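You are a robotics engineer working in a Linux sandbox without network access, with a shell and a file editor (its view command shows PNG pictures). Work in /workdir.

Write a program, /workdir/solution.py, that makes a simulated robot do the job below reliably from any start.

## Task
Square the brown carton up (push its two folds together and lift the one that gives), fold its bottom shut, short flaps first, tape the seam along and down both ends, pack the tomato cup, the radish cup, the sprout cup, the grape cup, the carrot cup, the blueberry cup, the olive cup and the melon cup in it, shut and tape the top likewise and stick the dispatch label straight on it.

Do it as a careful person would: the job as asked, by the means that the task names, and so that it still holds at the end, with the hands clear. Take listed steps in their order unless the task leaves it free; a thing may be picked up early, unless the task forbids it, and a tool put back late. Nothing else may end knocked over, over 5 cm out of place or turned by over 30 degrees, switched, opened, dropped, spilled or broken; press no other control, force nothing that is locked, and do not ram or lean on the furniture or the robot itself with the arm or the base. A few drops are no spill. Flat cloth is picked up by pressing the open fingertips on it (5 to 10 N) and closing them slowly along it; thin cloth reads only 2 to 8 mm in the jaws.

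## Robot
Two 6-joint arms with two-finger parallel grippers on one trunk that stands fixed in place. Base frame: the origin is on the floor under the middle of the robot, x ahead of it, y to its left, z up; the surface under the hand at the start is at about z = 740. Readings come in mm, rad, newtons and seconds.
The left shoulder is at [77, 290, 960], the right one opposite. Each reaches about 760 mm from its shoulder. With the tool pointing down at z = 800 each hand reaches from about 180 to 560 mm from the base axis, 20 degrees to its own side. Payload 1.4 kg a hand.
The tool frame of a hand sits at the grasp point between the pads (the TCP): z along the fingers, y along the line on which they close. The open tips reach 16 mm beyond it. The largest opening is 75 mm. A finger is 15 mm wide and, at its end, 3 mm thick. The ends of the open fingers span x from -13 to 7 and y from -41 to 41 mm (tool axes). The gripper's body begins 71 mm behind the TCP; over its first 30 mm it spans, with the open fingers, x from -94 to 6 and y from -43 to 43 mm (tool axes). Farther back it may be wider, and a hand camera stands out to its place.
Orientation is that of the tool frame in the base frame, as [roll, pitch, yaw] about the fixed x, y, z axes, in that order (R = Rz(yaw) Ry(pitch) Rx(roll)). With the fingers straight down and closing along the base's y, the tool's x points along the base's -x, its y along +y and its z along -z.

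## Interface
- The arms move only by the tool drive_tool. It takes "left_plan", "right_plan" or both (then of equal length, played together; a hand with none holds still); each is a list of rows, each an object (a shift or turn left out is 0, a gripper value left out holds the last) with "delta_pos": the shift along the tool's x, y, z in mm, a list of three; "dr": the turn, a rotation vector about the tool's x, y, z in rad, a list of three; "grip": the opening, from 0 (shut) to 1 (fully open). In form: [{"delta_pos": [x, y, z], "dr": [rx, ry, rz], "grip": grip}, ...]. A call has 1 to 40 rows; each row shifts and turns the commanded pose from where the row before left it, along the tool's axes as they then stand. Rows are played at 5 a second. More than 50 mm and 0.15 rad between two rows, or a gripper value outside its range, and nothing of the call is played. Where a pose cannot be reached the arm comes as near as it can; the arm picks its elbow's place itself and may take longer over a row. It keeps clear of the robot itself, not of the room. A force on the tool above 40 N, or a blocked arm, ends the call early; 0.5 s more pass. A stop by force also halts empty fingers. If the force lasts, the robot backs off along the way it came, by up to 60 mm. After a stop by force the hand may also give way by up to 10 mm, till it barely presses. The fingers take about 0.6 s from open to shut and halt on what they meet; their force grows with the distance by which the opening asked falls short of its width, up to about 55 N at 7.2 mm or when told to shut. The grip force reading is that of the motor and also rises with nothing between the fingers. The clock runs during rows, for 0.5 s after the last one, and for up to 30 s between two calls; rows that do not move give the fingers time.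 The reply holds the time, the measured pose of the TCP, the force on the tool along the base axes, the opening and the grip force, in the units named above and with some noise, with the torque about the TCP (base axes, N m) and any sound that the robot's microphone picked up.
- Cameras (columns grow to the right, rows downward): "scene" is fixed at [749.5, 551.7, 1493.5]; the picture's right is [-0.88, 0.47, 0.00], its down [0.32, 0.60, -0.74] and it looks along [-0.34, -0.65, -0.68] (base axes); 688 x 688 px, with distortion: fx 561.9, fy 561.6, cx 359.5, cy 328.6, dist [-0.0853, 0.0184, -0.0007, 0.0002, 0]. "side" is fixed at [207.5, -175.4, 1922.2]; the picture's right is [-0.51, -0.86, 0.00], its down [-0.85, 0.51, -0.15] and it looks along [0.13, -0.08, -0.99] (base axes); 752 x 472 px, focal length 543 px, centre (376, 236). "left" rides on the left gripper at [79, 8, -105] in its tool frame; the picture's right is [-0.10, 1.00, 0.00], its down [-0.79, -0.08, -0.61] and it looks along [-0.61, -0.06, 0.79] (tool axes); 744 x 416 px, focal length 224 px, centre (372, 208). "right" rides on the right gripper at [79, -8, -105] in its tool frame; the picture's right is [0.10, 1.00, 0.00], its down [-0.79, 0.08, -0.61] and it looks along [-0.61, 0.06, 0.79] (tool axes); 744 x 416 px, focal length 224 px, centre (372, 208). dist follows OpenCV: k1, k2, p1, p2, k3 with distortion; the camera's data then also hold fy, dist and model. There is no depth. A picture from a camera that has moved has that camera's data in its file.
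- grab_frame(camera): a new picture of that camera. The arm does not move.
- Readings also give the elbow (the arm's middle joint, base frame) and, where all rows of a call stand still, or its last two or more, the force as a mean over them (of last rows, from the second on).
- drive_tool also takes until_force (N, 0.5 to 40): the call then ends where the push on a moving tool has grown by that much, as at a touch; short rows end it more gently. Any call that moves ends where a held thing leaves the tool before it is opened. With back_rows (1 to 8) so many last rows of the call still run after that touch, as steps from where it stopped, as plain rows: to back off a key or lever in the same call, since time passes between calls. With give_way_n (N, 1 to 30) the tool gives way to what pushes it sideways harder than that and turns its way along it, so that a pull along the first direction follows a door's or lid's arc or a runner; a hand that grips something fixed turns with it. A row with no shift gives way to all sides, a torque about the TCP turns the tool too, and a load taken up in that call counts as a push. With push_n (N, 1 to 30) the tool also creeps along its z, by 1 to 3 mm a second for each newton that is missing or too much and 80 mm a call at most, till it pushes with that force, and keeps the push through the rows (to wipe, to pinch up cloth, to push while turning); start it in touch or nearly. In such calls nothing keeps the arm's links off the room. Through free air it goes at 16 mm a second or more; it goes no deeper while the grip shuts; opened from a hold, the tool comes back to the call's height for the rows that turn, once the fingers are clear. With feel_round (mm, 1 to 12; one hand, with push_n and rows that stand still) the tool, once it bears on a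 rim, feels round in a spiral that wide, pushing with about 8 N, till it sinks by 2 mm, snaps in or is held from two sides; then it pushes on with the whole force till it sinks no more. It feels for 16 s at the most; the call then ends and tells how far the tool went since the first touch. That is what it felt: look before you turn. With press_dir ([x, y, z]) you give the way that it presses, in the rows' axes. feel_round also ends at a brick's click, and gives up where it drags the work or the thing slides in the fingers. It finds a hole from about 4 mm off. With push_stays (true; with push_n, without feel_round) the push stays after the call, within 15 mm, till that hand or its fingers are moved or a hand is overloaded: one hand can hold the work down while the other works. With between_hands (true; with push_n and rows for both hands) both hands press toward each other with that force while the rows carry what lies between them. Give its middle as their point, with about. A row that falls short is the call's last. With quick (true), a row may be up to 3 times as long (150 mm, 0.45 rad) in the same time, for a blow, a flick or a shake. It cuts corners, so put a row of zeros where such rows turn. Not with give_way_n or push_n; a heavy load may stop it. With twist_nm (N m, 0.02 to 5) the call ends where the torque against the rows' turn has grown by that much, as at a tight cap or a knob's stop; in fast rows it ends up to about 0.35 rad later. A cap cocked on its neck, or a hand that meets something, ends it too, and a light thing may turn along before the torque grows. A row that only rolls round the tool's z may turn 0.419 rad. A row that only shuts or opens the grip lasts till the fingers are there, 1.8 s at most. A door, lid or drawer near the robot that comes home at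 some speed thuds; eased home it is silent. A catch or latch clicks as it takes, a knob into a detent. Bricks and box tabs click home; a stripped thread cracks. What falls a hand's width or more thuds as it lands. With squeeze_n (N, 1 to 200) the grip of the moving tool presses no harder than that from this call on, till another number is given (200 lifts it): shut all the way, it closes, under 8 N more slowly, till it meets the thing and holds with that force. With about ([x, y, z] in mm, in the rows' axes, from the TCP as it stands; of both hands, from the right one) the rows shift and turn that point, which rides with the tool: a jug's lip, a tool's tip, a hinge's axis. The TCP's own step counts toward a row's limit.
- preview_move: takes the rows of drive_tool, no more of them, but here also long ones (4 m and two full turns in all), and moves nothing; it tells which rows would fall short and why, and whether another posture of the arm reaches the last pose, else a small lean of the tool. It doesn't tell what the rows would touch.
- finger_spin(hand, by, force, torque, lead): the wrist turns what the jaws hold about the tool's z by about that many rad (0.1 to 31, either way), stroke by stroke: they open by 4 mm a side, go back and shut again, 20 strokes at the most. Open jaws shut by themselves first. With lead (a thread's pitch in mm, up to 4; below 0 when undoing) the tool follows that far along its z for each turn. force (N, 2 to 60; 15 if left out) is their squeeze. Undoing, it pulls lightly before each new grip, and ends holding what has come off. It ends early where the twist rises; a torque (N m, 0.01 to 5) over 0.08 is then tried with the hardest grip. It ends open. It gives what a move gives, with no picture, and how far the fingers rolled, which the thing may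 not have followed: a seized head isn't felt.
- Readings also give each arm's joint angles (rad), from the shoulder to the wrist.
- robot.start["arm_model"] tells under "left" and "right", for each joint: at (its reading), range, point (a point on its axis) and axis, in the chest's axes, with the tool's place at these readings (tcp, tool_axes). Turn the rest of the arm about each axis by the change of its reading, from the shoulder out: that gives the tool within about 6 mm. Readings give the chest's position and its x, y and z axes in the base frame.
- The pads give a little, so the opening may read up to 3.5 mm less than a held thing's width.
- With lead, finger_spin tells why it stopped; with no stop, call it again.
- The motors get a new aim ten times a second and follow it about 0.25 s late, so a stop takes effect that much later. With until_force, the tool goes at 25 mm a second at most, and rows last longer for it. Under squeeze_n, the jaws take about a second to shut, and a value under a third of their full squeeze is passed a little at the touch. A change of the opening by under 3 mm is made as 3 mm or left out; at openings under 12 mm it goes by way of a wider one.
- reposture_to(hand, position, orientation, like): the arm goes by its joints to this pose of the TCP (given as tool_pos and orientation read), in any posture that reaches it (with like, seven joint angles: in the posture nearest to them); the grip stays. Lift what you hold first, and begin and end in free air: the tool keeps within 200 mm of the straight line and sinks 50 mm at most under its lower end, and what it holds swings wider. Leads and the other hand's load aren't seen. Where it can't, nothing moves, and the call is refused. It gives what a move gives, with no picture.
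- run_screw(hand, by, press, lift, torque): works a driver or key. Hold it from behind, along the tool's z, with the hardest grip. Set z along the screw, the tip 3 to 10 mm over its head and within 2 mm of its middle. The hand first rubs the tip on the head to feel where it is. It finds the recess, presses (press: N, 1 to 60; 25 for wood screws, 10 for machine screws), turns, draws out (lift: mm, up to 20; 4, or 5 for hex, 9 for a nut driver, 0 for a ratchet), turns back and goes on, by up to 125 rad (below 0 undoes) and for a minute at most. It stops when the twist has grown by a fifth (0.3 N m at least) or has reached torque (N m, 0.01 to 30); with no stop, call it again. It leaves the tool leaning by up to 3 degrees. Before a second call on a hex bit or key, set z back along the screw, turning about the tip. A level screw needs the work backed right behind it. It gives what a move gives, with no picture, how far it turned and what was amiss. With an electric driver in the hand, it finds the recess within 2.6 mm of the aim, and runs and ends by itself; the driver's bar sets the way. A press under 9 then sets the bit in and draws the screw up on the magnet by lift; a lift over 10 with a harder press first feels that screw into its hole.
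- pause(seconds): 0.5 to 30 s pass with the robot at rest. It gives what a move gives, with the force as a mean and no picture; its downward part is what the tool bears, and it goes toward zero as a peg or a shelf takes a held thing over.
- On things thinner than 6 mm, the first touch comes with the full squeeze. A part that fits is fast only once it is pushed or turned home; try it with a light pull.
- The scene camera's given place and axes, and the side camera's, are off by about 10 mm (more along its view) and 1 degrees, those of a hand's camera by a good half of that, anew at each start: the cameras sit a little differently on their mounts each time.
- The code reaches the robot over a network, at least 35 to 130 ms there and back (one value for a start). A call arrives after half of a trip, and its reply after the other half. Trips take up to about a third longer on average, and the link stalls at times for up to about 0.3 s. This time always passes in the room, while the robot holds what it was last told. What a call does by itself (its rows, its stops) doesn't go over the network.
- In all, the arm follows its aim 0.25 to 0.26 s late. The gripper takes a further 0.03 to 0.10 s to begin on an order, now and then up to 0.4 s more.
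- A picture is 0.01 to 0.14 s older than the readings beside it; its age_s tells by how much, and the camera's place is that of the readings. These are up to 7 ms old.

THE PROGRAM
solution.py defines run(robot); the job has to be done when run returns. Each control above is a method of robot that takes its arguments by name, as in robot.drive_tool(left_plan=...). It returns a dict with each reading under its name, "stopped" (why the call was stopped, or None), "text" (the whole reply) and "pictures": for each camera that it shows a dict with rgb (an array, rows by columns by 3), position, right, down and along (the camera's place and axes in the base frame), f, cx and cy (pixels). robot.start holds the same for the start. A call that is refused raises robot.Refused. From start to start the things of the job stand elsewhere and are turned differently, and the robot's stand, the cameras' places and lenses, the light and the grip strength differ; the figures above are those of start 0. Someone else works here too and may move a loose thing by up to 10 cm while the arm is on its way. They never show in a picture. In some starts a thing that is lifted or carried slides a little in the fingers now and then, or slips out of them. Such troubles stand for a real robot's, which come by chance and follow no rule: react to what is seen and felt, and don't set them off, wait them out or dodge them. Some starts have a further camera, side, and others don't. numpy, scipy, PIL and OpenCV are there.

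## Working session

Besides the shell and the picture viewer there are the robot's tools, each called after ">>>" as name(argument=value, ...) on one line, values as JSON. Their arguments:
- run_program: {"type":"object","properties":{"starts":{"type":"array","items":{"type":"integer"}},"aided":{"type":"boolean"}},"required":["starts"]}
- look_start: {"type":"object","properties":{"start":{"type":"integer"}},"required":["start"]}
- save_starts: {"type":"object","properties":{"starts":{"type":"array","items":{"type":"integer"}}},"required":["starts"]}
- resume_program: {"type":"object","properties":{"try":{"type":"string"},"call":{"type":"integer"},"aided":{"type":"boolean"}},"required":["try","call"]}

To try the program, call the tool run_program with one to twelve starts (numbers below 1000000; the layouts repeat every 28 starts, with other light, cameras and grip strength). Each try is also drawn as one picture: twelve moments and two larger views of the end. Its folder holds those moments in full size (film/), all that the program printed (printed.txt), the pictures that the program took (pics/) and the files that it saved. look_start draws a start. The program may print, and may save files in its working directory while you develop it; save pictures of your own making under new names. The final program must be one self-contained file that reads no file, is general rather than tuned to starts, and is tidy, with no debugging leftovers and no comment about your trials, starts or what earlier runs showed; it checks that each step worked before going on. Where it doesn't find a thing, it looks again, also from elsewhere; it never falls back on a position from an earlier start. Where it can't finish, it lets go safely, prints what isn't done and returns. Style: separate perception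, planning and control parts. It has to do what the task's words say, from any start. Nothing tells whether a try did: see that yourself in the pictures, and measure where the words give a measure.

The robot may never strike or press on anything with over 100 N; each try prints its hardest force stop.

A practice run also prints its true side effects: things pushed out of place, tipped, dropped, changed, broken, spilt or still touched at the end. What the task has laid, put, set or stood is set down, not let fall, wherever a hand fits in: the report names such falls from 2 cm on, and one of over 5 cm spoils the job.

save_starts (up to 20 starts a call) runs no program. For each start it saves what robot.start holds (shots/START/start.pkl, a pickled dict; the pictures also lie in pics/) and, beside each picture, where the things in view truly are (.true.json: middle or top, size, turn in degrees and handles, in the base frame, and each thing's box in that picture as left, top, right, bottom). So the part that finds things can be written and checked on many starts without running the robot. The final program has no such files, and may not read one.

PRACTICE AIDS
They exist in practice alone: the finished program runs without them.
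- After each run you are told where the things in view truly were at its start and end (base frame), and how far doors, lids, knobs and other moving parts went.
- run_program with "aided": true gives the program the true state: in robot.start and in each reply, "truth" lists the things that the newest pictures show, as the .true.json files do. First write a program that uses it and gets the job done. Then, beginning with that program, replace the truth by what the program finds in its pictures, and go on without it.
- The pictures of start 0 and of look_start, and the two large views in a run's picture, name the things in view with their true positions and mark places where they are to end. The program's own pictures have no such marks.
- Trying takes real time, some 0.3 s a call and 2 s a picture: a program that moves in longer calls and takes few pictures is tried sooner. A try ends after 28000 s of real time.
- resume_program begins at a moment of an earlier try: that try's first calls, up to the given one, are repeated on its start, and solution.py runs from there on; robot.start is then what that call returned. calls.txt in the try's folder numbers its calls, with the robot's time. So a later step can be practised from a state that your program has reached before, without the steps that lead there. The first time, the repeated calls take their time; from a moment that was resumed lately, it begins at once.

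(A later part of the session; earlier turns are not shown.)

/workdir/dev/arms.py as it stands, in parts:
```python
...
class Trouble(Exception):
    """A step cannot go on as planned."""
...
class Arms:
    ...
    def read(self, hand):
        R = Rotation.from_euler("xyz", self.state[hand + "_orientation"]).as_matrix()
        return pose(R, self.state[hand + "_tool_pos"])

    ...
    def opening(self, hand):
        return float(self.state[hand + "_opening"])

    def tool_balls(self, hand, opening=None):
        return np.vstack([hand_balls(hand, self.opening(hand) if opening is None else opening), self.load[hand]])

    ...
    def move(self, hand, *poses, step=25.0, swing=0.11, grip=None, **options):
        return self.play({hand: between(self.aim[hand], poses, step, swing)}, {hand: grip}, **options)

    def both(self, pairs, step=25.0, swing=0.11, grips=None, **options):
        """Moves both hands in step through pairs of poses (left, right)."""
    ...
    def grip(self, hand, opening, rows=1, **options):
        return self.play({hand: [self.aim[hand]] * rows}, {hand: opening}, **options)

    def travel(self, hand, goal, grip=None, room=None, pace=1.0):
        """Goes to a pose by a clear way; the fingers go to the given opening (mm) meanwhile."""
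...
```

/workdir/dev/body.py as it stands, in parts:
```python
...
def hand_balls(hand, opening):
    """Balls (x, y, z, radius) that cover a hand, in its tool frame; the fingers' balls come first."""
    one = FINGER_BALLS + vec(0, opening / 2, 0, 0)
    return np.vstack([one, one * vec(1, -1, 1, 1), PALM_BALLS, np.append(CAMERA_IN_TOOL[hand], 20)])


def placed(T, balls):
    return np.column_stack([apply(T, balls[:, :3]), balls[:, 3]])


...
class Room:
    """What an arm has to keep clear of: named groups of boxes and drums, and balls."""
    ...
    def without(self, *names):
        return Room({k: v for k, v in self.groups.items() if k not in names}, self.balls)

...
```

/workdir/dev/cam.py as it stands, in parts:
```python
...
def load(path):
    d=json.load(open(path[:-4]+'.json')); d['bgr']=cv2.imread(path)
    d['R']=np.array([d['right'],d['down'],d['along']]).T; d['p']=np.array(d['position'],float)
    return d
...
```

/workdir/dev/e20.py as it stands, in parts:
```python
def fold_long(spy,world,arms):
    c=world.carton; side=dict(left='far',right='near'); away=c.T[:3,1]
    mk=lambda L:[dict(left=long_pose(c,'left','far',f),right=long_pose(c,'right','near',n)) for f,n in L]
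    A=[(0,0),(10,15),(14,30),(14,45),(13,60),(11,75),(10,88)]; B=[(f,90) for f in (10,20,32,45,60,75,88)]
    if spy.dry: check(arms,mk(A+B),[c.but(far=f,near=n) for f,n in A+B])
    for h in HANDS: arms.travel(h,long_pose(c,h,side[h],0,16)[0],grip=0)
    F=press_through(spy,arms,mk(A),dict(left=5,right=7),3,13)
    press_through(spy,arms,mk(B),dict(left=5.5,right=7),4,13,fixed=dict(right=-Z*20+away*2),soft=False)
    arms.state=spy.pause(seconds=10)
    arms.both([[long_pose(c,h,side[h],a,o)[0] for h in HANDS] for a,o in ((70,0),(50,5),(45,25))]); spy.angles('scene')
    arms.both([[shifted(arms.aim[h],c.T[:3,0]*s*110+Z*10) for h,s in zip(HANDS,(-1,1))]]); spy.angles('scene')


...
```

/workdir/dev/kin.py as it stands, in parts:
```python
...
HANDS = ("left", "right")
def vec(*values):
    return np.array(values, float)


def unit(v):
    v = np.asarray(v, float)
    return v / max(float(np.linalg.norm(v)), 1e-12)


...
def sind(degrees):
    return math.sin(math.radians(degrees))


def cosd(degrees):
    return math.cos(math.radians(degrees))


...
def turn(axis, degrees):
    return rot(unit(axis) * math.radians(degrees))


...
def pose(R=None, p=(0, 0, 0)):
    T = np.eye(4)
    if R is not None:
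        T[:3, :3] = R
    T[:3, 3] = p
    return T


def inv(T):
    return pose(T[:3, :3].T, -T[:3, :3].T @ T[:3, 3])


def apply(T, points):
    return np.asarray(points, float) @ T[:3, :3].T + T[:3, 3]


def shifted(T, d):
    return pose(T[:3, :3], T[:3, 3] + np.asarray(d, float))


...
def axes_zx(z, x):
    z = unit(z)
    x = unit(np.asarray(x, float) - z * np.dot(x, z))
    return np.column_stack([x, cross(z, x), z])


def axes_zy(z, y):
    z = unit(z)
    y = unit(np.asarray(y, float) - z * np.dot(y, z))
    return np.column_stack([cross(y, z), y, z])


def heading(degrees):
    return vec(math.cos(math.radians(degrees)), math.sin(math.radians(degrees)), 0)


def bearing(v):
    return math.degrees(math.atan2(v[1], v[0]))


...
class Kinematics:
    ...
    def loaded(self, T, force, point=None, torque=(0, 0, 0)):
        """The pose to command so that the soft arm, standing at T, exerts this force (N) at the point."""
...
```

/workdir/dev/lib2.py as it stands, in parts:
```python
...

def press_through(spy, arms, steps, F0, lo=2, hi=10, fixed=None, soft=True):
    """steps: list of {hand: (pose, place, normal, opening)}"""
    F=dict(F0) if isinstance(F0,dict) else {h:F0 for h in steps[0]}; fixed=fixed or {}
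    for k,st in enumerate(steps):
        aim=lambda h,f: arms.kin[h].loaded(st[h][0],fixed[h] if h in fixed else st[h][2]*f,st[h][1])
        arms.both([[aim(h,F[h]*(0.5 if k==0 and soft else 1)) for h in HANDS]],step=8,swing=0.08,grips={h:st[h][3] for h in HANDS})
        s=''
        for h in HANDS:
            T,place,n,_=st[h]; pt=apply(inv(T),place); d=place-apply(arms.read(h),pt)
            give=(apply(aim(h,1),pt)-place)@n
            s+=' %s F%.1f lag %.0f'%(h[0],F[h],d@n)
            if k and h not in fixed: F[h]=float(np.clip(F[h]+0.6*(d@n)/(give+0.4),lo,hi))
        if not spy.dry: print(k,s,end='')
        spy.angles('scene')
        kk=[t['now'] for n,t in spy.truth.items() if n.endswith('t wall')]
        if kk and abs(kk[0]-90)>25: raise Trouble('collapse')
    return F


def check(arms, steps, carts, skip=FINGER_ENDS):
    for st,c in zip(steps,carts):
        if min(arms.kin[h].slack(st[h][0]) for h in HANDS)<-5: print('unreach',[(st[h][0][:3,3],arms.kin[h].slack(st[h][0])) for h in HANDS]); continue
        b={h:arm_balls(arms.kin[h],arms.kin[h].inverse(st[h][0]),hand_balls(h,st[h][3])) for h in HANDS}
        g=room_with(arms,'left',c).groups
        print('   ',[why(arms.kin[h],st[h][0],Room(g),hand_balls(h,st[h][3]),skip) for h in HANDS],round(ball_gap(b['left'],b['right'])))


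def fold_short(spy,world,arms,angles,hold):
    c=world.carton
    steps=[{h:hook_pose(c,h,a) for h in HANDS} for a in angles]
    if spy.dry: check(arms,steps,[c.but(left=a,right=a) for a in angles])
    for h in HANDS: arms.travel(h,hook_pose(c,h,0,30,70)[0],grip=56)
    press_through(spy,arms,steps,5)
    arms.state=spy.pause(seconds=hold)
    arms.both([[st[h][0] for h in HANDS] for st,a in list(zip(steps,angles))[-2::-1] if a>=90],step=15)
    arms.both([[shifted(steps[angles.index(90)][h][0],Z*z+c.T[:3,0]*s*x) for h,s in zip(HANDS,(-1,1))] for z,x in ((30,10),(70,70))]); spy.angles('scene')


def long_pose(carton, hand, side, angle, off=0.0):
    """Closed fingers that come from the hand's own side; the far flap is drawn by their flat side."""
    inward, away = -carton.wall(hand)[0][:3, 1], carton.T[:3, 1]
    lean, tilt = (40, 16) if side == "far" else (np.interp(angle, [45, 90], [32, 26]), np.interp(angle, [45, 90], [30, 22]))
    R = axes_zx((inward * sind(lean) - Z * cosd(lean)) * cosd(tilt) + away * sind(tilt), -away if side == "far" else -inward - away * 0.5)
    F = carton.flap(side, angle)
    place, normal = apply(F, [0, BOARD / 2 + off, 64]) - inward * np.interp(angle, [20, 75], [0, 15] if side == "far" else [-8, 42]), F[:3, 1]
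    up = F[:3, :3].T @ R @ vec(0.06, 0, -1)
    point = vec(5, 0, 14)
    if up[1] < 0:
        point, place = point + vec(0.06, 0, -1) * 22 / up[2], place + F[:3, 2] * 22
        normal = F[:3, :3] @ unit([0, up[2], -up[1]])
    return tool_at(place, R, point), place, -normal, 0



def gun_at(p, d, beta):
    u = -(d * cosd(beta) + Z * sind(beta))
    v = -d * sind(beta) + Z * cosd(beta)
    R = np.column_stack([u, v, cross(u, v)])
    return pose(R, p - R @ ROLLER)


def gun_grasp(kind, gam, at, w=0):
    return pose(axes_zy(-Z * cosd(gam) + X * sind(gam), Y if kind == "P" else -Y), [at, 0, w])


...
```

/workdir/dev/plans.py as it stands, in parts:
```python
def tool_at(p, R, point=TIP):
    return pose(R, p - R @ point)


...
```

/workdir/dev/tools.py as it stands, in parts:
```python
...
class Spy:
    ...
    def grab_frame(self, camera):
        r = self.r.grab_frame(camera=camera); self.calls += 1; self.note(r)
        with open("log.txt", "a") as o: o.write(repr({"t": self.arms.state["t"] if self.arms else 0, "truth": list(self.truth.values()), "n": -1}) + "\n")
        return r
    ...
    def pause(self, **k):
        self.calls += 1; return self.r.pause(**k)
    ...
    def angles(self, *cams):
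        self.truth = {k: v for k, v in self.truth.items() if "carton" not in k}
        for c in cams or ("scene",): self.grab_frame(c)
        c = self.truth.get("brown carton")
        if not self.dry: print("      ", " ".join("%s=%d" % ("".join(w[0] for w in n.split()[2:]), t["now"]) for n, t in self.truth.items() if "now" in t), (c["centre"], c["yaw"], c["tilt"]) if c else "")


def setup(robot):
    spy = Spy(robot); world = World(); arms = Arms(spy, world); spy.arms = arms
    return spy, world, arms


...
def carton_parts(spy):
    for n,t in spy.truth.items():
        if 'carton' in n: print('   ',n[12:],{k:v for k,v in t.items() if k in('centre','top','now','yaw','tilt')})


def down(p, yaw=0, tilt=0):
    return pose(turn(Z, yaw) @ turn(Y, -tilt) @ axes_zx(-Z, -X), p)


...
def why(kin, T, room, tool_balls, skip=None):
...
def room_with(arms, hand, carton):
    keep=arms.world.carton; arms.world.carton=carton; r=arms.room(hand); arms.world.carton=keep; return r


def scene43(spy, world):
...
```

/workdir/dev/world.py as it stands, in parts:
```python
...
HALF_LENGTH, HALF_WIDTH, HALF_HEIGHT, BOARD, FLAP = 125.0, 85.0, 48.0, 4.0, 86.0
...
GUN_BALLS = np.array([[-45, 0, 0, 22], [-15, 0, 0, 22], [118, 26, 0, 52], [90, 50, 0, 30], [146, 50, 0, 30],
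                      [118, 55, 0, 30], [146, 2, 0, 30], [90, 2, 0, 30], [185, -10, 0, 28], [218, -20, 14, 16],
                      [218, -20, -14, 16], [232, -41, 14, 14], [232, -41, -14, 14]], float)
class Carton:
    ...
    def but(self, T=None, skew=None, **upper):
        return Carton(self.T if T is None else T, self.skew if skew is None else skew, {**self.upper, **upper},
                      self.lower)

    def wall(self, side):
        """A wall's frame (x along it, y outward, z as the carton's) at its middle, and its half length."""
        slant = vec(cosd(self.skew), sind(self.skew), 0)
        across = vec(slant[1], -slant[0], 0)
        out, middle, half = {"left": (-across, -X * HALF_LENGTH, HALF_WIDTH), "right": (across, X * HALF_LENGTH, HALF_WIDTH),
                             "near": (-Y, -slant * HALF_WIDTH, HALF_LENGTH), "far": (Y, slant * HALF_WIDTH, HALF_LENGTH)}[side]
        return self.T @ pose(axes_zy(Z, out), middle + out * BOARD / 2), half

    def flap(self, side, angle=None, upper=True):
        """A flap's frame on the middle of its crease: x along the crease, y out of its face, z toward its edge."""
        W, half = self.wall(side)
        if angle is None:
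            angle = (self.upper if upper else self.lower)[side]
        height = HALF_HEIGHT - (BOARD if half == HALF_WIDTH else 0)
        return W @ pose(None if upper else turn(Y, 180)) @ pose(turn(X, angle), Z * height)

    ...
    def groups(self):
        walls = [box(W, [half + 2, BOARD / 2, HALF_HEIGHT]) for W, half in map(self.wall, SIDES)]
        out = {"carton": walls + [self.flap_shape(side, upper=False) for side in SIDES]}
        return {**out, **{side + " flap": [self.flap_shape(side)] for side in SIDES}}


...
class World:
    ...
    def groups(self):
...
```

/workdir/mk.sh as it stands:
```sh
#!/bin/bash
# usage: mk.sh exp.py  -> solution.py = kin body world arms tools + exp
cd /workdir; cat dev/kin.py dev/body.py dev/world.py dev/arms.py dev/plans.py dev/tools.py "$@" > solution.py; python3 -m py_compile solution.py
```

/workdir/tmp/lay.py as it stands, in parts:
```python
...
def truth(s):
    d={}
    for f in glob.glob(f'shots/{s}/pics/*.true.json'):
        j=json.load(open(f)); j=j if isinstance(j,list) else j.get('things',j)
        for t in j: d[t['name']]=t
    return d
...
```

View /workdir/tmp/m.png

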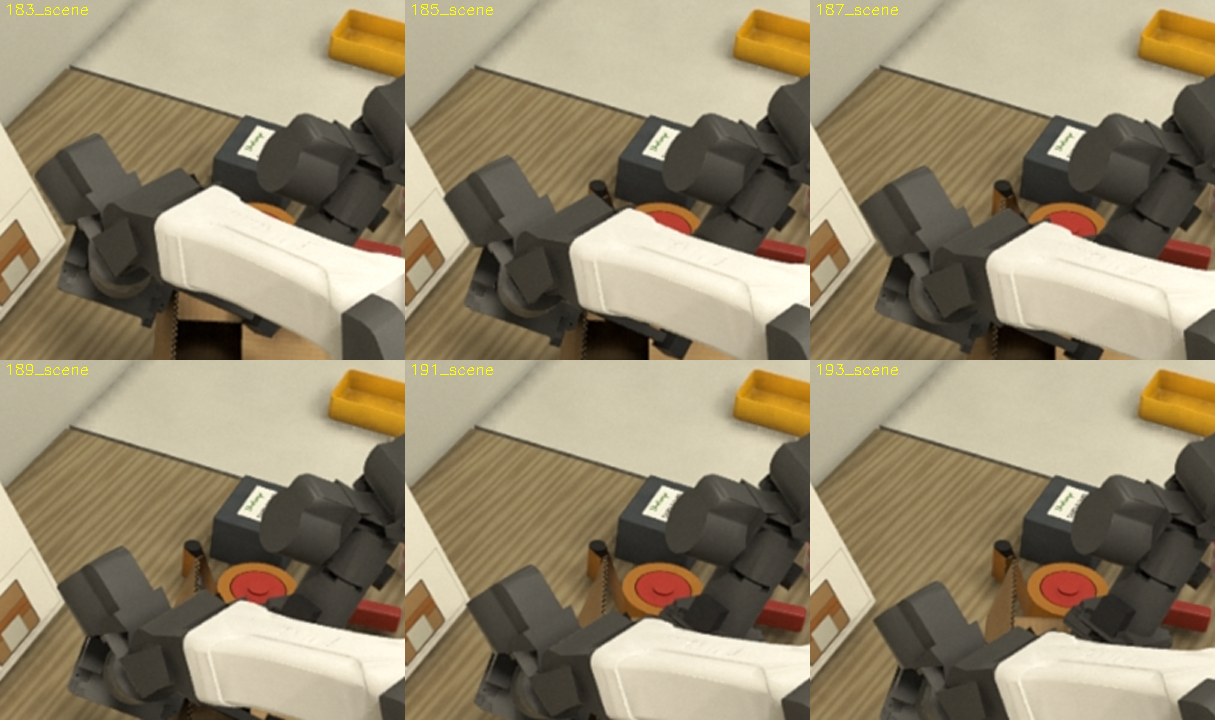

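```bash
cd /workdir && python3 - <<'EOF'
s=open('dev/lib2.py').read()
a=s.index('def press_through'); b=s.index('def check')
s=s[:a]+'''def press_through(spy, arms, steps, F0, lo=2, hi=10, fixed=None, soft=True):
    """steps: list of {hand: (pose, place, normal, opening)}"""
    F=dict(F0) if isinstance(F0,dict) else {h:F0 for h in steps[0]}; fixed=fixed or {}
    for k,st in enumerate(steps):
      for rep in range(4):
        aim=lambda h,f: arms.kin[h].loaded(st[h][0],fixed[h] if h in fixed else st[h][2]*f,st[h][1])
        arms.both([[aim(h,F[h]*(0.5 if k==0 and soft else 1)) for h in HANDS]],step=8,swing=0.08,grips={h:st[h][3] for h in HANDS})
        s=''; worst=0
        for h in HANDS:
            T,place,n,_=st[h]; pt=apply(inv(T),place); d=place-apply(arms.read(h),pt)
            give=(apply(aim(h,1),pt)-place)@n
            s+=' %s F%.1f lag %.0f'%(h[0],F[h],d@n)
            if k and h not in fixed: F[h]=float(np.clip(F[h]+0.7*(d@n)/(give+0.4),lo,hi)); worst=max(worst,d@n)
        if not spy.dry: print(k,s,end='')
        spy.angles('scene')
        kk=[t['now'] for n,t in spy.truth.items() if n.endswith('t wall')]
        if kk and abs(kk[0]-90)>25: raise Trouble('collapse')
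        if worst<5: break
    return F


'''+s[b:]
a=s.index('def long_pose'); b=s.index('def gun_at')
s=s[:a]+'''def long_pose(carton, hand, side, angle, off=0.0, radius=68.0, aside=0.0):
    """Closed fingers that come from the hand's own side; the far flap is drawn by their flat side."""
    inward, away = -carton.wall(hand)[0][:3, 1], carton.T[:3, 1]
    lean, tilt = (np.interp(angle, [45, 90], [40, 33]), np.interp(angle, [0, 60], [14, 6])) if side == "far" else (40, 26)
    R = axes_zx((inward * sind(lean) - Z * cosd(lean)) * cosd(tilt) + away * sind(tilt), -away if side == "far" else -inward - away * 0.5)
    F = carton.flap(side, angle)
    place, normal = apply(F, [0, BOARD / 2 + off, radius]) - inward * aside, F[:3, 1]
    up = F[:3, :3].T @ R @ vec(0.06, 0, -1)
    point = vec(3, 0, 14)
    if up[1] < 0:
        point, place = point + vec(0.06, 0, -1) * (FLAP - radius) / up[2], place + F[:3, 2] * (FLAP - radius)
        normal = F[:3, :3] @ unit([0, up[2], -up[1]])
    return tool_at(place, R, point), place, -normal, 0


'''+s[b:]
open('dev/lib2.py','w').write(s)
s=open('dev/e20.py').read()
a=s.index('    mk=lambda'); b=s.index('    arms.state=spy.pause')
s=s[:a]+'''    A=[(f,0) for f in (0,12,24,36,50,64,78,90)]; B=[(90,n) for n in (0,12,25,40,55,72,88)]
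    SA=[dict(left=long_pose(c,'left','far',f),right=long_pose(c,'right','near',0,0,48)) for f,n in A]
    SB=[dict(left=long_pose(c,'left','far',90),right=long_pose(c,'right','near',n,0,66,np.interp(n,[45,88],[0,20]))) for f,n in B]
    if spy.dry: check(arms,SA+SB,[c.but(far=f,near=n) for f,n in A+B])
    arms.travel('left',long_pose(c,'left','far',0,16)[0],grip=0); arms.travel('right',long_pose(c,'right','near',0,16,48)[0],grip=0)
    F=press_through(spy,arms,SA,dict(left=6,right=5),1,14)
    press_through(spy,arms,SB,dict(left=5.5,right=6.5),4,13,fixed=dict(left=-Z*24-away*3),soft=False)
'''+s[b:]
s=s.replace("long_pose(c,h,side[h],a,o)[0] for h in HANDS","long_pose(c,h,side[h],a,o,68,10)[0] for h in HANDS")
open('dev/e20.py','w').write(s)
EOF
./mk.sh dev/lib2.py dev/e20.py && python3 dev/fake.py 54 129 2>&1 | head -17
```

```text
    ['j3 0.76 far flap/b4 1', 'j2 0.96 near flap/b15 -2'] 66
    ['j3 0.77 far flap/b4 2', 'j2 0.96 near flap/b15 -2'] 53
    ['j3 0.78 far flap/b4 3', 'j2 0.96 near flap/b15 -2'] 55
    ['j3 0.79 far flap/b4 7', 'j2 0.96 near flap/b15 -2'] 52
    ['j3 0.80 far flap/b4 12', 'j2 0.96 near flap/b15 -2'] 52
    ['j3 0.79 near flap/b33 15', 'j2 0.96 near flap/b15 -2'] 50
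    ['j3 0.81 near flap/b33 2', 'j2 0.96 near flap/b15 -2'] 47
    ['j3 0.83 near flap/b33 -6', 'j2 0.96 near flap/b15 -2'] 44
    ['j3 0.83 near flap/b33 -6', 'j2 1.03 near flap/b15 9'] 45
    ['j3 0.83 near flap/b33 -15', 'j2 1.06 near flap/b15 12'] 41
    ['j3 0.83 near flap/b33 1', 'j2 1.08 near flap/b15 16'] 39
    ['j3 0.83 near flap/b31 18', 'j2 1.09 near flap/b15 21'] 40
    ['j3 0.83 near flap/b7 19', 'j2 1.08 near flap/b15 26'] 43
    ['j3 0.83 near flap/b4 16', 'j2 1.03 near flap/b15 28'] 38
    ['j3 0.83 far flap/b4 22', 'j2 0.98 carton/b33 19'] 34
 42 188.6 run:1023         L[389 110 994] e[0 0 0] a0 F[0 0 0] o75.0 
[388.9 109.7 993.9]
```

```bash
cd /workdir && sed -i 's/-away if side == "far" else -inward - away \* 0.5)/-away - inward * np.interp(angle, [36, 64, 90], [0, 0.7, 2.5]) if side == "far" else -inward - away * 0.5)/; s/if side == "far" else (40, 26)/if side == "far" else (36, 30)/' dev/lib2.py && ./mk.sh dev/lib2.py dev/e20.py && python3 dev/fake.py 54 129 2>&1 | head -15 | cut -c5-
```

```text
['j3 0.76 far flap/b4 1', 'j2 0.98 near flap/b15 2'] 69
['j3 0.77 far flap/b4 2', 'j2 0.98 near flap/b15 2'] 55
['j3 0.78 far flap/b4 3', 'j2 0.98 near flap/b15 2'] 53
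['j3 0.79 far flap/b4 7', 'j2 0.98 near flap/b15 2'] 49
['j3 0.77 far flap/b4 15', 'j2 0.98 near flap/b15 2'] 67
['j3 0.76 near flap/b33 17', 'j2 0.98 near flap/b15 2'] 83
['j3 0.78 far flap/b4 28', 'j2 0.98 near flap/b15 2'] 72
['j3 0.81 far flap/b4 29', 'j2 0.98 near flap/b15 2'] 63
['j3 0.81 far flap/b4 29', 'j2 1.04 near flap/b15 12'] 61
['j3 0.81 far flap/b4 29', 'j2 1.07 near flap/b15 15'] 49
['j3 0.81 near flap/b33 16', 'j2 1.09 near flap/b15 19'] 37
['j3 0.81 near flap/b33 -5', 'j2 1.09 near flap/b15 24'] 25
['j3 0.81 near flap/b33 -10', 'j2 1.07 near flap/b15 28'] 19
['j3 0.81 near flap/b15 10', 'j2 1.03 near flap/b4 30'] 7
['j3 0.81 far flap/b4 29', 'j2 0.97 near flap/b4 24'] 3
```

```bash
cd /workdir && sed -i 's/\[36, 64, 90\], \[0, 0.7, 2.5\]/[36, 64, 78, 90], [0, 0.7, 2, 20]/' dev/lib2.py && sed -i "s/SB=\[dict(left=long_pose(c,'left','far',90)/SB=[dict(left=long_pose(c,'left','far',90,0,64,25)/; s/\[45,88\],\[0,20\]/[45,88],[0,30]/; s/left=long_pose(c,'left','far',f),/left=long_pose(c,'left','far',f,0,68,np.interp(f,[64,90],[0,25])),/; s/a,o,68,10)/a,o,68,28)/" dev/e20.py && ./mk.sh dev/lib2.py dev/e20.py && python3 dev/fake.py 54 129 2>&1 | head -15 | tail -10| cut -c5-
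```

```text
['j3 0.76 near flap/b33 17', 'j2 0.98 near flap/b15 2'] 83
['j3 0.79 far flap/b4 28', 'j2 0.98 near flap/b15 2'] 74
['j3 0.84 far flap/b15 30', 'j2 0.98 near flap/b15 2'] 52
['j3 0.84 far flap/b15 30', 'j2 1.04 near flap/b15 12'] 56
['j3 0.84 far flap/b15 30', 'j2 1.07 near flap/b15 15'] 44
['j3 0.84 near flap/b23 16', 'j2 1.09 near flap/b15 19'] 31
['j3 0.84 near flap/b23 9', 'j2 1.09 near flap/b15 24'] 16
['j3 0.84 near flap/b18 6', 'j2 1.07 near flap/b15 28'] 4
['j3 0.84 near flap/b15 9', 'j2 1.01 near flap/b4 30'] -7
['j3 0.84 near flap/b15 28', 'j2 0.95 near flap/b4 24'] -4
```

```bash
cd /workdir && sed -i 's/else -inward - away \* 0.5)/else -inward * 0.3 - away)/' dev/lib2.py && sed -i "s/90,0,64,25)/90,0,64,35)/; s/\[64,90\],\[0,25\]/[64,90],[0,35]/; s/a,o,68,28)/a,o,68,33)/" dev/e20.py && ./mk.sh dev/lib2.py dev/e20.py && python3 dev/fake.py 54 129 2>&1 | head -15 | tail -10| cut -c5-
```

```text
['j3 0.76 near flap/b33 17', 'j2 0.95 near flap/b16 -3'] 68
['j3 0.79 far flap/b4 28', 'j2 0.95 near flap/b16 -3'] 58
['j3 0.84 far flap/b15 30', 'j2 0.95 near flap/b16 -3'] 38
['j3 0.84 far flap/b15 30', 'j2 1.01 near flap/b15 6'] 45
['j3 0.84 far flap/b15 30', 'j2 1.04 near flap/b15 9'] 35
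['j3 0.84 near flap/b23 16', 'j2 1.07 near flap/b15 14'] 26
['j3 0.84 near flap/b23 8', 'j2 1.09 near flap/b15 19'] 17
['j3 0.84 near flap/b18 6', 'j2 1.07 near flap/b15 22'] 16
['j3 0.84 near flap/b15 9', 'j2 1.03 near flap/b15 23'] 23
['j3 0.84 near flap/b15 28', 'j2 0.97 near flap/b15 21'] 35
```

>>> resume_program(try="054_start11", call=129, aided=true)

```text
start 11: the program crashed; ended at 163 s after 2 calls; force stops 0; side effects: none; picture: runs/056_start11/film.png
truly, at the start (base frame, mm): brown carton middle [435.0, 65.0, 742.0], turned -90.0 degrees; tomato cup middle [408.0, 251.0, 770.0], turned 72.0 degrees; brown carton inside top [393.0, 65.0, 828.0], turned -90.0 degrees; radish cup middle [323.0, -532.0, 770.0], turned 174.0 degrees; sprout cup middle [404.0, 373.0, 770.0], turned 97.0 degrees; grape cup middle [504.0, 273.0, 770.0], turned 157.0 degrees; carrot cup middle [660.0, 352.0, 770.0], turned 110.0 degrees; blueberry cup middle [569.0, 384.0, 770.0], turned 164.0 degrees; olive cup middle [620.0, 210.0, 770.0], turned -94.0 degrees; melon cup middle [778.0, 278.0, 770.0], turned -145.0 degrees; dispatch label middle [510.0, -475.0, 815.0], turned -90.0 degrees; brown carton back bottom flap middle [344.0, -105.0, 752.0], turned to 0.0 degrees (shut 90.0, open 0.0); brown carton front bottom flap middle [344.0, 65.0, 742.0], turned to 0.0 degrees (shut 90.0, open 0.0); brown carton left bottom flap middle [348.0, 105.0, 749.0], turned to 0.0 degrees (shut 90.0, open 0.0); brown carton back wall middle [435.0, -105.0, 752.0], turned to 178.0 degrees (shut 90.0, open 0.0); brown carton left wall middle [435.0, 105.0, 749.0], turned to 2.0 degrees (shut 90.0, open 0.0)
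truly, at the end (base frame, mm): brown carton middle [309.0, 5.0, 874.0], turned -86.0 degrees; tomato cup middle [346.0, 475.0, 770.0], turned 82.0 degrees; brown carton inside top [396.0, 11.0, 916.0], turned -86.0 degrees; radish cup middle [323.0, -532.0, 770.0], turned 174.0 degrees; sprout cup middle [414.0, 380.0, 770.0], turned 100.0 degrees; grape cup middle [475.0, 489.0, 770.0], turned 155.0 degrees; carrot cup middle [660.0, 352.0, 770.0], turned 110.0 degrees; blueberry cup middle [569.0, 384.0, 770.0], turned 164.0 degrees; olive cup middle [620.0, 210.0, 770.0], turned -94.0 degrees; melon cup middle [778.0, 278.0, 770.0], turned -145.0 degrees; dispatch label middle [510.0, -475.0, 815.0], turned -90.0 degrees; brown carton back bottom flap middle [482.0, 22.0, 965.0], turned to 0.2 degrees (shut 90.0, open 0.0); brown carton right bottom flap middle [400.0, -71.0, 911.0], turned to 99.8 degrees (shut 90.0, open 0.0); brown carton back wall middle [482.0, 22.0, 874.0], turned to 88.3 degrees (shut 90.0, open 0.0); brown carton right wall middle [405.0, -113.0, 874.0], turned to 91.7 degrees (shut 90.0, open 0.0); brown carton left bottom flap middle [391.0, 98.0, 912.0], turned to 98.0 degrees (shut 90.0, open 0.0)
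truly, parts that move: brown carton back bottom flap turns from 90 (shut) to 0 (open) degrees: 0 at the start, 0 to 0.2 on the way, 0.2 at the end; brown carton front bottom flap turns from 90 (shut) to 0 (open) degrees: 0 at the start, 0 to 0.2 on the way, 0.2 at the end; brown carton left bottom flap turns from 90 (shut) to 0 (open) degrees: 0 at the start, 0 to 98 on the way, 98 at the end; brown carton back wall turns from 90 (shut) to 0 (open) degrees: 178 at the start, 88.3 to 178 on the way, 88.3 at the end; brown carton left wall turns from 90 (shut) to 0 (open) degrees: 2 at the start, 2 to 91.7 on the way, 91.7 at the end; brown carton right bottom flap turns from 90 (shut) to 0 (open) degrees: 99.8 at the start, 99.8 to 99.8 on the way, 99.8 at the end; brown carton right wall turns from 90 (shut) to 0 (open) degrees: 91.7 at the start, 91.7 to 91.7 on the way, 91.7 at the end
Traceback (most recent call last):
  File "solution.py", line 1018, in run
    fold_long(spy,world,arms)
    ~~~~~~~~~^^^^^^^^^^^^^^^^
  File "solution.py", line 1007, in fold_long
    arms.travel('left',long_pose(c,'left','far',0,16)[0],grip=0); arms.travel('right',long_pose(c,'right','near',0,16,48)[0],grip=0)
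                                                                  ~~~~~~~~~~~^^^^^^^^^^^^^^^^^^^^^^^^^^^^^^^^^^^^^^^^^^^^^^^^^^^^^^^
  File "solution.py", line 599, in travel
    raise Trouble("something is in the %s arm's way" % hand)
<run_path>.Trouble: something is in the right arm's way
```

```bash
cd /workdir && cat > dry.sh <<'EOF'
#!/bin/bash
# dry.sh RUN CALL [lines]: dry run, shows warnings and the verdict
cd /workdir; python3 dev/fake.py $1 $2 > tmp/dry.txt 2>&1; rc=$?
grep -v "^$" tmp/dry.txt | grep "!!" | cut -c1-200 | head -5; tail -n ${3:-0} tmp/dry.txt | cut -c1-220
if [ $rc = 0 ]; then echo DRY OK; else grep -v '^ *[~^]*$' tmp/dry.txt | tail -n 6 | cut -c1-200; echo DRY FAIL; fi
EOF
chmod +x dry.sh; sed -i "s/'near',0,16,48)/'near',0,28,48)/" dev/e20.py && ./mk.sh dev/lib2.py dev/e20.py && ./dry.sh 54 129
```

```text
DRY OK
```

>>> resume_program(try="054_start11", call=129, aided=true)

```text
start 11: the program crashed; ended at 210 s after 49 calls; force stops 0; side effects: none; picture: runs/057_start11/film.png
truly, at the start (base frame, mm): brown carton middle [435.0, 65.0, 742.0], turned -90.0 degrees; tomato cup middle [408.0, 251.0, 770.0], turned 72.0 degrees; brown carton inside top [393.0, 65.0, 828.0], turned -90.0 degrees; radish cup middle [323.0, -532.0, 770.0], turned 174.0 degrees; sprout cup middle [404.0, 373.0, 770.0], turned 97.0 degrees; grape cup middle [504.0, 273.0, 770.0], turned 157.0 degrees; carrot cup middle [660.0, 352.0, 770.0], turned 110.0 degrees; blueberry cup middle [569.0, 384.0, 770.0], turned 164.0 degrees; olive cup middle [620.0, 210.0, 770.0], turned -94.0 degrees; melon cup middle [778.0, 278.0, 770.0], turned -145.0 degrees; dispatch label middle [510.0, -475.0, 815.0], turned -90.0 degrees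; brown carton back bottom flap middle [344.0, -105.0, 752.0], turned to 0.0 degrees (shut 90.0, open 0.0); brown carton front bottom flap middle [344.0, 65.0, 742.0], turned to 0.0 degrees (shut 90.0, open 0.0); brown carton left bottom flap middle [348.0, 105.0, 749.0], turned to 0.0 degrees (shut 90.0, open 0.0); brown carton back wall middle [435.0, -105.0, 752.0], turned to 178.0 degrees (shut 90.0, open 0.0); brown carton left wall middle [435.0, 105.0, 749.0], turned to 2.0 degrees (shut 90.0, open 0.0)
truly, at the end (base frame, mm): brown carton middle [365.0, 11.0, 874.0], turned -62.0 degrees; tomato cup middle [346.0, 475.0, 770.0], turned 82.0 degrees; brown carton inside top [441.0, 53.0, 916.0], turned -62.0 degrees; radish cup middle [323.0, -532.0, 770.0], turned 174.0 degrees; sprout cup middle [414.0, 380.0, 770.0], turned 100.0 degrees; grape cup middle [475.0, 489.0, 770.0], turned 155.0 degrees; carrot cup middle [660.0, 352.0, 770.0], turned 110.0 degrees; blueberry cup middle [569.0, 384.0, 770.0], turned 164.0 degrees; olive cup middle [620.0, 210.0, 770.0], turned -94.0 degrees; melon cup middle [778.0, 278.0, 770.0], turned -145.0 degrees; dispatch label middle [510.0, -475.0, 815.0], turned -90.0 degrees; brown carton left bottom flap middle [401.0, 128.0, 912.0], turned to 97.9 degrees (shut 90.0, open 0.0); brown carton back bottom flap middle [486.0, 79.0, 947.0], turned to 53.5 degrees (shut 90.0, open 0.0); brown carton left wall middle [380.0, 165.0, 874.0], turned to 90.4 degrees (shut 90.0, open 0.0); brown carton back wall middle [517.0, 95.0, 873.0], turned to 89.6 degrees (shut 90.0, open 0.0); brown carton front bottom flap middle [373.0, 16.0, 964.0], turned to 12.6 degrees (shut 90.0, open 0.0)
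truly, parts that move: brown carton back bottom flap turns from 90 (shut) to 0 (open) degrees: 0 at the start, 0 to 90.5 on the way, 53.5 at the end; brown carton front bottom flap turns from 90 (shut) to 0 (open) degrees: 0 at the start, 0 to 26.3 on the way, 12.6 at the end; brown carton left bottom flap turns from 90 (shut) to 0 (open) degrees: 0 at the start, 0 to 99.5 on the way, 97.9 at the end; brown carton back wall turns from 90 (shut) to 0 (open) degrees: 178 at the start, 87.8 to 178 on the way, 89.6 at the end; brown carton left wall turns from 90 (shut) to 0 (open) degrees: 2 at the start, 2 to 91.7 on the way, 90.4 at the end; brown carton right bottom flap turns from 90 (shut) to 0 (open) degrees: 99.8 at the start, 99.5 to 99.8 on the way, 99.5 at the end; brown carton right wall turns from 90 (shut) to 0 (open) degrees: 91.7 at the start, 91.7 to 91.7 on the way, 91.7 at the end
0], -79.0, 90)
2  l F7.7 lag 5 r F4.7 lag 1       fbf=12 bbf=20 bw=87 lbf=97 rbf=99 ([312.0, 3.0, 874.0], -79.0, 90)
2  l F8.5 lag 1 r F4.8 lag 2       fbf=12 bbf=23 bw=87 lbf=97 rbf=99 ([311.0, 3.0, 874.0], -79.0, 90)
3  l F8.8 lag 1 r F5.1 lag 2       fbf=12 bbf=38 bw=87 lbf=97 rbf=99 ([310.0, 3.0, 874.0], -79.0, 90)
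4  l F8.9 lag -7 r F5.5 lag -1       fbf=11 bbf=62 lbf=97 bw=87 rbf=99 ([313.0, 4.0, 874.0], -79.0, 90)
5  l F7.5 lag -3 r F5.4 lag -2       fbf=10 bbf=75 lbf=97 bw=87 rbf=99 ([315.0, 4.0, 874.0], -79.0, 90)
6  l F6.8 lag -2 r F5.1 lag -8       fbf=6 bbf=89 lbf=97 bw=87 rbf=99 ([323.0, 8.0, 874.0], -75.0, 90)
7  l F6.3 lag 9 r F3.8 lag -10       fbf=4 bbf=90 lbf=97 bw=87 rbf=99 ([327.0, 9.0, 874.0], -75.0, 90)
7  l F9.8 lag 8 r F2.0 lag -8       fbf=4 bbf=90 lbf=97 bw=87 rbf=99 ([327.0, 9.0, 874.0], -75.0, 90)
7  l F12.9 lag 8 r F1.0 lag -5       fbf=3 bbf=90 lbf=97 bw=87 rbf=99 ([327.0, 9.0, 874.0], -75.0, 90)
7  l F14.0 lag 6 r F1.0 lag -5       fbf=3 bbf=90 lbf=97 bw=87 rbf=99 ([327.0, 9.0, 874.0], -75.0, 90)
0  l F5.5 lag -0 r F6.5 lag -14       fbf=5 bbf=90 lbf=97 bw=87 rbf=99 ([327.0, 9.0, 874.0], -75.0, 90)
1  l F5.5 lag 0 r F6.5 lag -7       fbf=10 bbf=90 lbf=97 bw=87 rbf=99 ([328.0, 9.0, 874.0], -75.0, 90)
2  l F5.5 lag 0 r F5.1 lag 3       fbf=11 bbf=90 lbf=97 bw=87 rbf=99 ([331.0, 10.0, 874.0], -75.0, 90)
3  l F5.5 lag 0 r F5.8 lag 3       fbf=12 bbf=90 lbf=97 bw=87 rbf=99 ([338.0, 12.0, 873.0], -75.0, 90)
4  l F5.5 lag 1 r F6.8 lag 1       fbf=16 bbf=90 lbf=97 bw=87 rbf=99 ([344.0, 14.0, 872.0], -75.0, 90)
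5  l F5.5 lag 1 r F7.2 lag -1       bbf=90 fbf=23 lbf=97 bw=87 rbf=99 ([347.0, 15.0, 872.0], -75.0, 91)
6  l F5.5 lag 1 r F6.8 lag 2       bbf=90 fbf=26 lbf=97 bw=87 rbf=99 ([348.0, 15.0, 872.0], -75.0, 91)
       bbf=53 fbf=12 lbf=97 rbf=99 bw=89 ([365.0, 11.0, 874.0], -62.0, 90)
       lbf=97 bbf=53 lw=90 bw=89 fbf=12 ([365.0, 11.0, 874.0], -62.0, 90)
Traceback (most recent call last):
  File "solution.py", line 1020, in run
    arms.travel('left',hold_pose(c,58,85)[0],grip=75); spy.angles('scene')
    ~~~~~~~~~~~^^^^^^^^^^^^^^^^^^^^^^^^^^^^^^^^^^^^^^
  File "solution.py", line 595, in travel
    raise Trouble("a pose is out of the %s arm's reach" % hand)
<run_path>.Trouble: a pose is out of the left arm's reach
```

```bash
cd /workdir && cat >> dev/lib2.py <<'EOF'
def flat_pose(c, side, angle, alpha, head, lateral, up=0.0, opening=34.0, s=42.0, flip=1):
    """The back of the lower finger, tilted by alpha toward the way of folding, lies on the flap's edge."""
    fold = -c.wall(side)[0][:3, 1]
    n = -Z * cosd(alpha) + fold * sind(alpha)
    t = heading(head); t = unit(t - n * (t @ n))
    R = axes_zy(t * cosd(18) + n * sind(18), n * flip)
    place = apply(c.flap(side, angle), [0, 2, FLAP]) + c.T[:3, 0] * lateral + Z * up
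    return tool_at(place, R, vec(-3 - 0.25 * s, flip * (opening / 2 + 3 + 0.33 * s), 16 - s)), place, n, opening


EOF
cat > dev/e21.py <<'EOF'

def run(robot):
    spy,world,arms=setup(robot); spy.verbose=False
    scene43(spy,world); c=world.carton=world.carton.but(left=95,right=95); h='left'; K=arms.kin[h]
    arms.travel('right',down(vec(300,-330,980),0))
    def press(side,keys,head,lat,flip):
        arms.travel(h,flat_pose(c,side,0,keys[0][1],head,lat,22,flip=flip)[0],grip=34)
        for a,al,F in keys:
            T,p,n,_=flat_pose(c,side,a,al,head,lat,flip=flip)
            if spy.dry: print(a,why(K,T,room_with(arms,h,c.but(**{side:a})).without(side+' flap'),hand_balls(h,34)))
            arms.move(h,K.loaded(T,n*F,p),step=8,swing=0.08); pt=apply(inv(T),p)
            if not spy.dry: print(a,F,'err',apply(arms.read(h),pt)-p,end='')
            spy.angles('scene')
        arms.state=spy.pause(seconds=6)
    flip=1
    press('near',[(0,16,3),(8,16,8),(20,15,10),(35,12,9),(50,8,8),(65,2,8),(78,-4,8),(90,-8,10)],-35,-65,flip)
    arms.move(h,shifted(arms.aim[h],Z*110)); spy.angles('scene'); c=world.carton=c.but(near=50)
    press('far',[(0,18,3),(8,18,8),(20,17,10),(35,15,9),(50,12,8),(65,7,11),(78,3,15),(90,0,18)],-35,-65,flip)
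    spy.angles('scene','side'); carton_parts(spy)
EOF
./mk.sh dev/lib2.py dev/e21.py && ./dry.sh 54 129 16; sed -i 's/    flip=1/    flip=-1/' dev/e21.py; ./mk.sh dev/lib2.py dev/e21.py && ./dry.sh 54 129 16
```

```text
90 j5 0.47 carton/b10 -1 arm 313
0 j5 0.49 carton/b1 78 arm 319
8 j5 0.48 near flap/b7 74 arm 318
20 j5 0.47 near flap/b7 57 arm 316
35 j5 0.47 near flap/b7 34 arm 313
50 j5 0.47 near flap/b7 10 arm 312
65 j5 0.49 near flap/b7 -13 arm 312
78 j5 0.51 near flap/b26 -21 arm 315
90 j2 0.46 near flap/b26 -16 arm 321
     {'centre': [309.0, 5.0, 874.0], 'yaw': -86.0, 'tilt': 90}
     inside {'top': [396.0, 11.0, 916.0], 'yaw': -86.0}
     left bottom flap {'centre': [391.0, 98.0, 912.0], 'now': 98.0}
     right bottom flap {'centre': [400.0, -71.0, 911.0], 'now': 99.8}
     left wall {'centre': [387.0, 140.0, 874.0], 'now': 91.7}
     right wall {'centre': [405.0, -113.0, 874.0], 'now': 91.7}
     front bottom flap {'centre': [310.0, 5.0, 965.0], 'now': 0.2}
DRY OK
90 j2 0.53 left flap/b12 3 arm 303
0 j5 0.58 near flap/b21 64 arm 319
8 j5 0.59 near flap/b21 57 arm 316
20 j5 0.60 near flap/b21 45 arm 311
35 j5 0.60 near flap/b20 27 arm 306
50 j5 0.60 near flap/b19 6 arm 303
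65 j5 0.57 near flap/b19 -17 arm 303
78 j2 0.51 near flap/b23 -19 arm 305
90 j2 0.45 near flap/b21 -18 arm 308
     {'centre': [309.0, 5.0, 874.0], 'yaw': -86.0, 'tilt': 90}
     inside {'top': [396.0, 11.0, 916.0], 'yaw': -86.0}
     left bottom flap {'centre': [391.0, 98.0, 912.0], 'now': 98.0}
     right bottom flap {'centre': [400.0, -71.0, 911.0], 'now': 99.8}
     left wall {'centre': [387.0, 140.0, 874.0], 'now': 91.7}
     right wall {'centre': [405.0, -113.0, 874.0], 'now': 91.7}
     front bottom flap {'centre': [310.0, 5.0, 965.0], 'now': 0.2}
DRY OK
```

>>> resume_program(try="054_start11", call=129, aided=true)

```text
start 11: the program ran to its end; ended at 208 s after 42 calls; force stops 0; side effects: cup carton back bottom is still touched; cup carton front bottom is still touched; picture: runs/058_start11/film.png
truly, at the start (base frame, mm): brown carton middle [435.0, 65.0, 742.0], turned -90.0 degrees; tomato cup middle [408.0, 251.0, 770.0], turned 72.0 degrees; brown carton inside top [393.0, 65.0, 828.0], turned -90.0 degrees; radish cup middle [323.0, -532.0, 770.0], turned 174.0 degrees; sprout cup middle [404.0, 373.0, 770.0], turned 97.0 degrees; grape cup middle [504.0, 273.0, 770.0], turned 157.0 degrees; carrot cup middle [660.0, 352.0, 770.0], turned 110.0 degrees; blueberry cup middle [569.0, 384.0, 770.0], turned 164.0 degrees; olive cup middle [620.0, 210.0, 770.0], turned -94.0 degrees; melon cup middle [778.0, 278.0, 770.0], turned -145.0 degrees; dispatch label middle [510.0, -475.0, 815.0], turned -90.0 degrees; brown carton back bottom flap middle [344.0, -105.0, 752.0], turned to 0.0 degrees (shut 90.0, open 0.0); brown carton front bottom flap middle [344.0, 65.0, 742.0], turned to 0.0 degrees (shut 90.0, open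 0.0); brown carton left bottom flap middle [348.0, 105.0, 749.0], turned to 0.0 degrees (shut 90.0, open 0.0); brown carton back wall middle [435.0, -105.0, 752.0], turned to 178.0 degrees (shut 90.0, open 0.0); brown carton left wall middle [435.0, 105.0, 749.0], turned to 2.0 degrees (shut 90.0, open 0.0)
truly, at the end (base frame, mm): brown carton middle [310.0, 22.0, 874.0], turned -87.0 degrees; tomato cup middle [346.0, 475.0, 770.0], turned 82.0 degrees; brown carton inside top [397.0, 26.0, 916.0], turned -87.0 degrees; radish cup middle [323.0, -532.0, 770.0], turned 174.0 degrees; sprout cup middle [414.0, 380.0, 770.0], turned 100.0 degrees; grape cup middle [475.0, 489.0, 770.0], turned 155.0 degrees; carrot cup middle [660.0, 352.0, 770.0], turned 110.0 degrees; blueberry cup middle [569.0, 384.0, 770.0], turned 164.0 degrees; olive cup middle [620.0, 210.0, 770.0], turned -94.0 degrees; melon cup middle [778.0, 278.0, 770.0], turned -145.0 degrees; dispatch label middle [510.0, -475.0, 815.0], turned -90.0 degrees; brown carton back bottom flap middle [440.0, 25.0, 923.0], turned to 88.5 degrees (shut 90.0, open 0.0); brown carton left bottom flap middle [392.0, 109.0, 912.0], turned to 97.9 degrees (shut 90.0, open 0.0); brown carton back wall middle [484.0, 28.0, 874.0], turned to 91.2 degrees (shut 90.0, open 0.0); brown carton front bottom flap middle [353.0, 24.0, 922.0], turned to 90.6 degrees (shut 90.0, open 0.0); brown carton left wall middle [390.0, 151.0, 874.0], turned to 88.8 degrees (shut 90.0, open 0.0)
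truly, parts that move: brown carton back bottom flap turns from 90 (shut) to 0 (open) degrees: 0 at the start, -0.7 to 88.5 on the way, 88.5 at the end; brown carton front bottom flap turns from 90 (shut) to 0 (open) degrees: 0 at the start, 0 to 90.9 on the way, 90.6 at the end; brown carton left bottom flap turns from 90 (shut) to 0 (open) degrees: 0 at the start, 0 to 99.6 on the way, 97.9 at the end; brown carton back wall turns from 90 (shut) to 0 (open) degrees: 178 at the start, 88.3 to 178 on the way, 91.2 at the end; brown carton left wall turns from 90 (shut) to 0 (open) degrees: 2 at the start, 2 to 91.9 on the way, 88.8 at the end; brown carton right bottom flap turns from 90 (shut) to 0 (open) degrees: 99.8 at the start, 99.8 to 99.8 on the way, 99.8 at the end; brown carton right wall turns from 90 (shut) to 0 (open) degrees: 91.7 at the start, 91.7 to 91.7 on the way, 91.7 at the end; brown carton left top flap turns from 90 (shut) to 0 (open) degrees: 0.5 at the start, 0.5 to 0.5 on the way, 0.5 at the end
0 3 err [ 3.4  1.  17.9]       fbf=3 lbf=97 bbf=0 lw=91 rbf=99 ([310.0, 5.0, 874.0], -86.0, 90)
8 8 err [ 3.6  2.1 14.6]       fbf=10 lbf=97 bbf=0 lw=91 rbf=99 ([311.0, 5.0, 874.0], -86.0, 90)
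20 10 err [ 3.3  2.  13.5]       fbf=21 lbf=97 bbf=0 lw=91 rbf=99 ([311.0, 5.0, 874.0], -86.0, 90)
35 9 err [2.3 0.9 9.2]       bbf=0 lbf=97 fbf=43 lw=91 bw=88 ([302.0, 4.0, 874.0], -86.0, 90)
50 8 err [-1.1  1.1 -0.5]       bbf=0 lbf=97 fbf=64 bw=88 lw=91 ([298.0, 4.0, 873.0], -86.0, 90)
65 8 err [-4.2  2.  -7.8]       bbf=0 lbf=97 bw=89 fbf=81 lw=90 ([298.0, 5.0, 874.0], -86.0, 90)
78 8 err [-4.9  2.1 -6.4]       lbf=97 bbf=0 bw=90 lw=89 fbf=90 ([303.0, 6.0, 874.0], -85.0, 90)
90 10 err [ 2.  -0.1  6.7]       lbf=99 bbf=0 bw=89 lw=90 fbf=90 ([315.0, 6.0, 874.0], -85.0, 90)
       bbf=0 lbf=98 fbf=53 bw=92 lw=87 ([295.0, 12.0, 874.0], -84.0, 90)
0 3 err [ 4.3 -0.1  8.4]       bbf=0 bw=92 lbf=98 fbf=53 lw=87 ([308.0, 23.0, 879.0], -87.0, 92)
8 8 err [3.7 0.  6.8]       bbf=1 bw=92 lbf=98 fbf=53 lw=87 ([304.0, 23.0, 874.0], -87.0, 90)
20 10 err [ 5.7 -0.1  9. ]       bbf=10 bw=92 lbf=98 fbf=53 lw=87 ([303.0, 23.0, 874.0], -87.0, 90)
35 9 err [ 6.7  0.7 12.3]       bbf=29 lbf=98 bw=92 fbf=53 lw=87 ([309.0, 23.0, 874.0], -87.0, 90)
50 8 err [-4.9 -0.2 -6.2]       bbf=62 lbf=98 bw=92 fbf=57 lw=87 ([310.0, 23.0, 874.0], -87.0, 90)
65 11 err [-4.5  1.8 -7. ]       bbf=76 lbf=97 bw=91 fbf=75 lw=88 ([304.0, 23.0, 873.0], -87.0, 90)
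78 15 err [ 0.6  1.7 -0.4]       bbf=84 lbf=97 bw=91 fbf=84 lw=88 ([307.0, 23.0, 874.0], -87.0, 90)
90 18 err [1.5 2.2 4.4]       bbf=88 lbf=97 bw=91 fbf=90 lw=88 ([310.0, 22.0, 874.0], -87.0, 90)
       bbf=88 lbf=97 bw=91 fbf=90 lw=88 ([310.0, 22.0, 874.0], -87.0, 90)
     {'centre': [310.0, 22.0, 874.0], 'yaw': -87.0, 'tilt': 90}
     inside {'top': [397.0, 26.0, 916.0], 'yaw': -87.0}
     back bottom flap {'centre': [440.0, 25.0, 923.0], 'now': 88.5}
     left bottom flap {'centre': [392.0, 109.0, 912.0], 'now': 97.9}
     back wall {'centre': [484.0, 28.0, 874.0], 'now': 91.2}
     front bottom flap {'centre': [353.0, 24.0, 922.0], 'now': 90.6}
     left wall {'centre': [390.0, 151.0, 874.0], 'now': 88.8}
```

```bash
cd /workdir && tail -4 runs/058_start11/calls.txt && cat > dev/e22.py <<'EOF'

def gun_truth(spy):
    t = spy.truth["red tape gun"]
    return pose(turn(Z, t["yaw"]), t["handles"][0])


def run(robot):
    spy,world,arms=setup(robot); spy.verbose=False
    scene43(spy,world); c=world.carton=world.carton.but(left=95,right=95,near=90,far=90); h='right'; K=arms.kin[h]
    G0=world.gun; world.gun=None
    P=gun_grasp('P',0,10,0); Q=gun_grasp('Q',0,40,0)
    arms.travel(h,shifted(G0@P,Z*120),grip=52); arms.move(h,G0@P); arms.grip(h,0,2,squeeze_n=200)
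    G1=pose(turn(Z,52),[310,-425,769])
    arms.move(h,shifted(G0@P,Z*40),shifted(G1@P,Z*40),G1@P,step=15); arms.grip(h,52,2)
    arms.move(h,shifted(G1@P,Z*110)); spy.grab_frame('scene'); spy.grab_frame('right')
    if not spy.dry: G1=gun_truth(spy); print(G1[:3,3],bearing(G1[:3,0]))
    arms.travel(h,shifted(G1@Q,Z*110)); arms.move(h,G1@Q); arms.grip(h,0,2); print(arms.opening(h))
    arms.move(h,shifted(G1@Q,Z*100),step=15); arms.load[h]=placed(inv(Q),GUN_BALLS)
    d=-c.T[:3,0]
    if spy.dry:
        for x,z,bs in ((143,-5,(80,90,100,110,120,130)),(0,64,(30,50,70,90)),(-143,-30,(0,15,30,45,60))):
            for b in bs: print(x,z,b,why(K,gun_at(apply(c.T,[x,0,z]),d,b)@Q,Room(world.groups()),arms.tool_balls(h,22),[45,46]))
    arms.travel(h,gun_at(apply(c.T,[175,0,-5]),d,100)@Q); spy.angles('scene','side','right','left')
    print(spy.truth['red tape gun'])
EOF
./mk.sh dev/lib2.py dev/e22.py && ./dry.sh 58 169 18
```

```text
168 200.9 s grab_frame
169 207.6 s pause
170 207.7 s grab_frame
171 207.8 s grab_frame
143 -5 130 j2 0.11 carton/b44 23
0 64 30 j4 0.33 far flap/b44 23
0 64 50 j4 0.38 far flap/b44 22
0 64 70 j4 0.46 far flap/b44 18
0 64 90 j4 0.58 far flap/b44 12
-143 -30 0 unreachable
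-143 -30 15 unreachable
-143 -30 30 unreachable
-143 -30 45 unreachable
-143 -30 60 j4 0.30 carton/b42 -17
Traceback (most recent call last):
  File "/workdir/dev/fake.py", line 37, in <module>
    G['run'](Fake(st,tr))
    ~~~~~~~~^^^^^^^^^^^^^
  File "solution.py", line 1033, in run
    print(spy.truth['red tape gun'])
          ~~~~~~~~~^^^^^^^^^^^^^^^^
KeyError: 'red tape gun'
Traceback (most recent call last):
  File "/workdir/dev/fake.py", line 37, in <module>
    G['run'](Fake(st,tr))
  File "solution.py", line 1033, in run
    print(spy.truth['red tape gun'])
KeyError: 'red tape gun'
DRY FAIL
```

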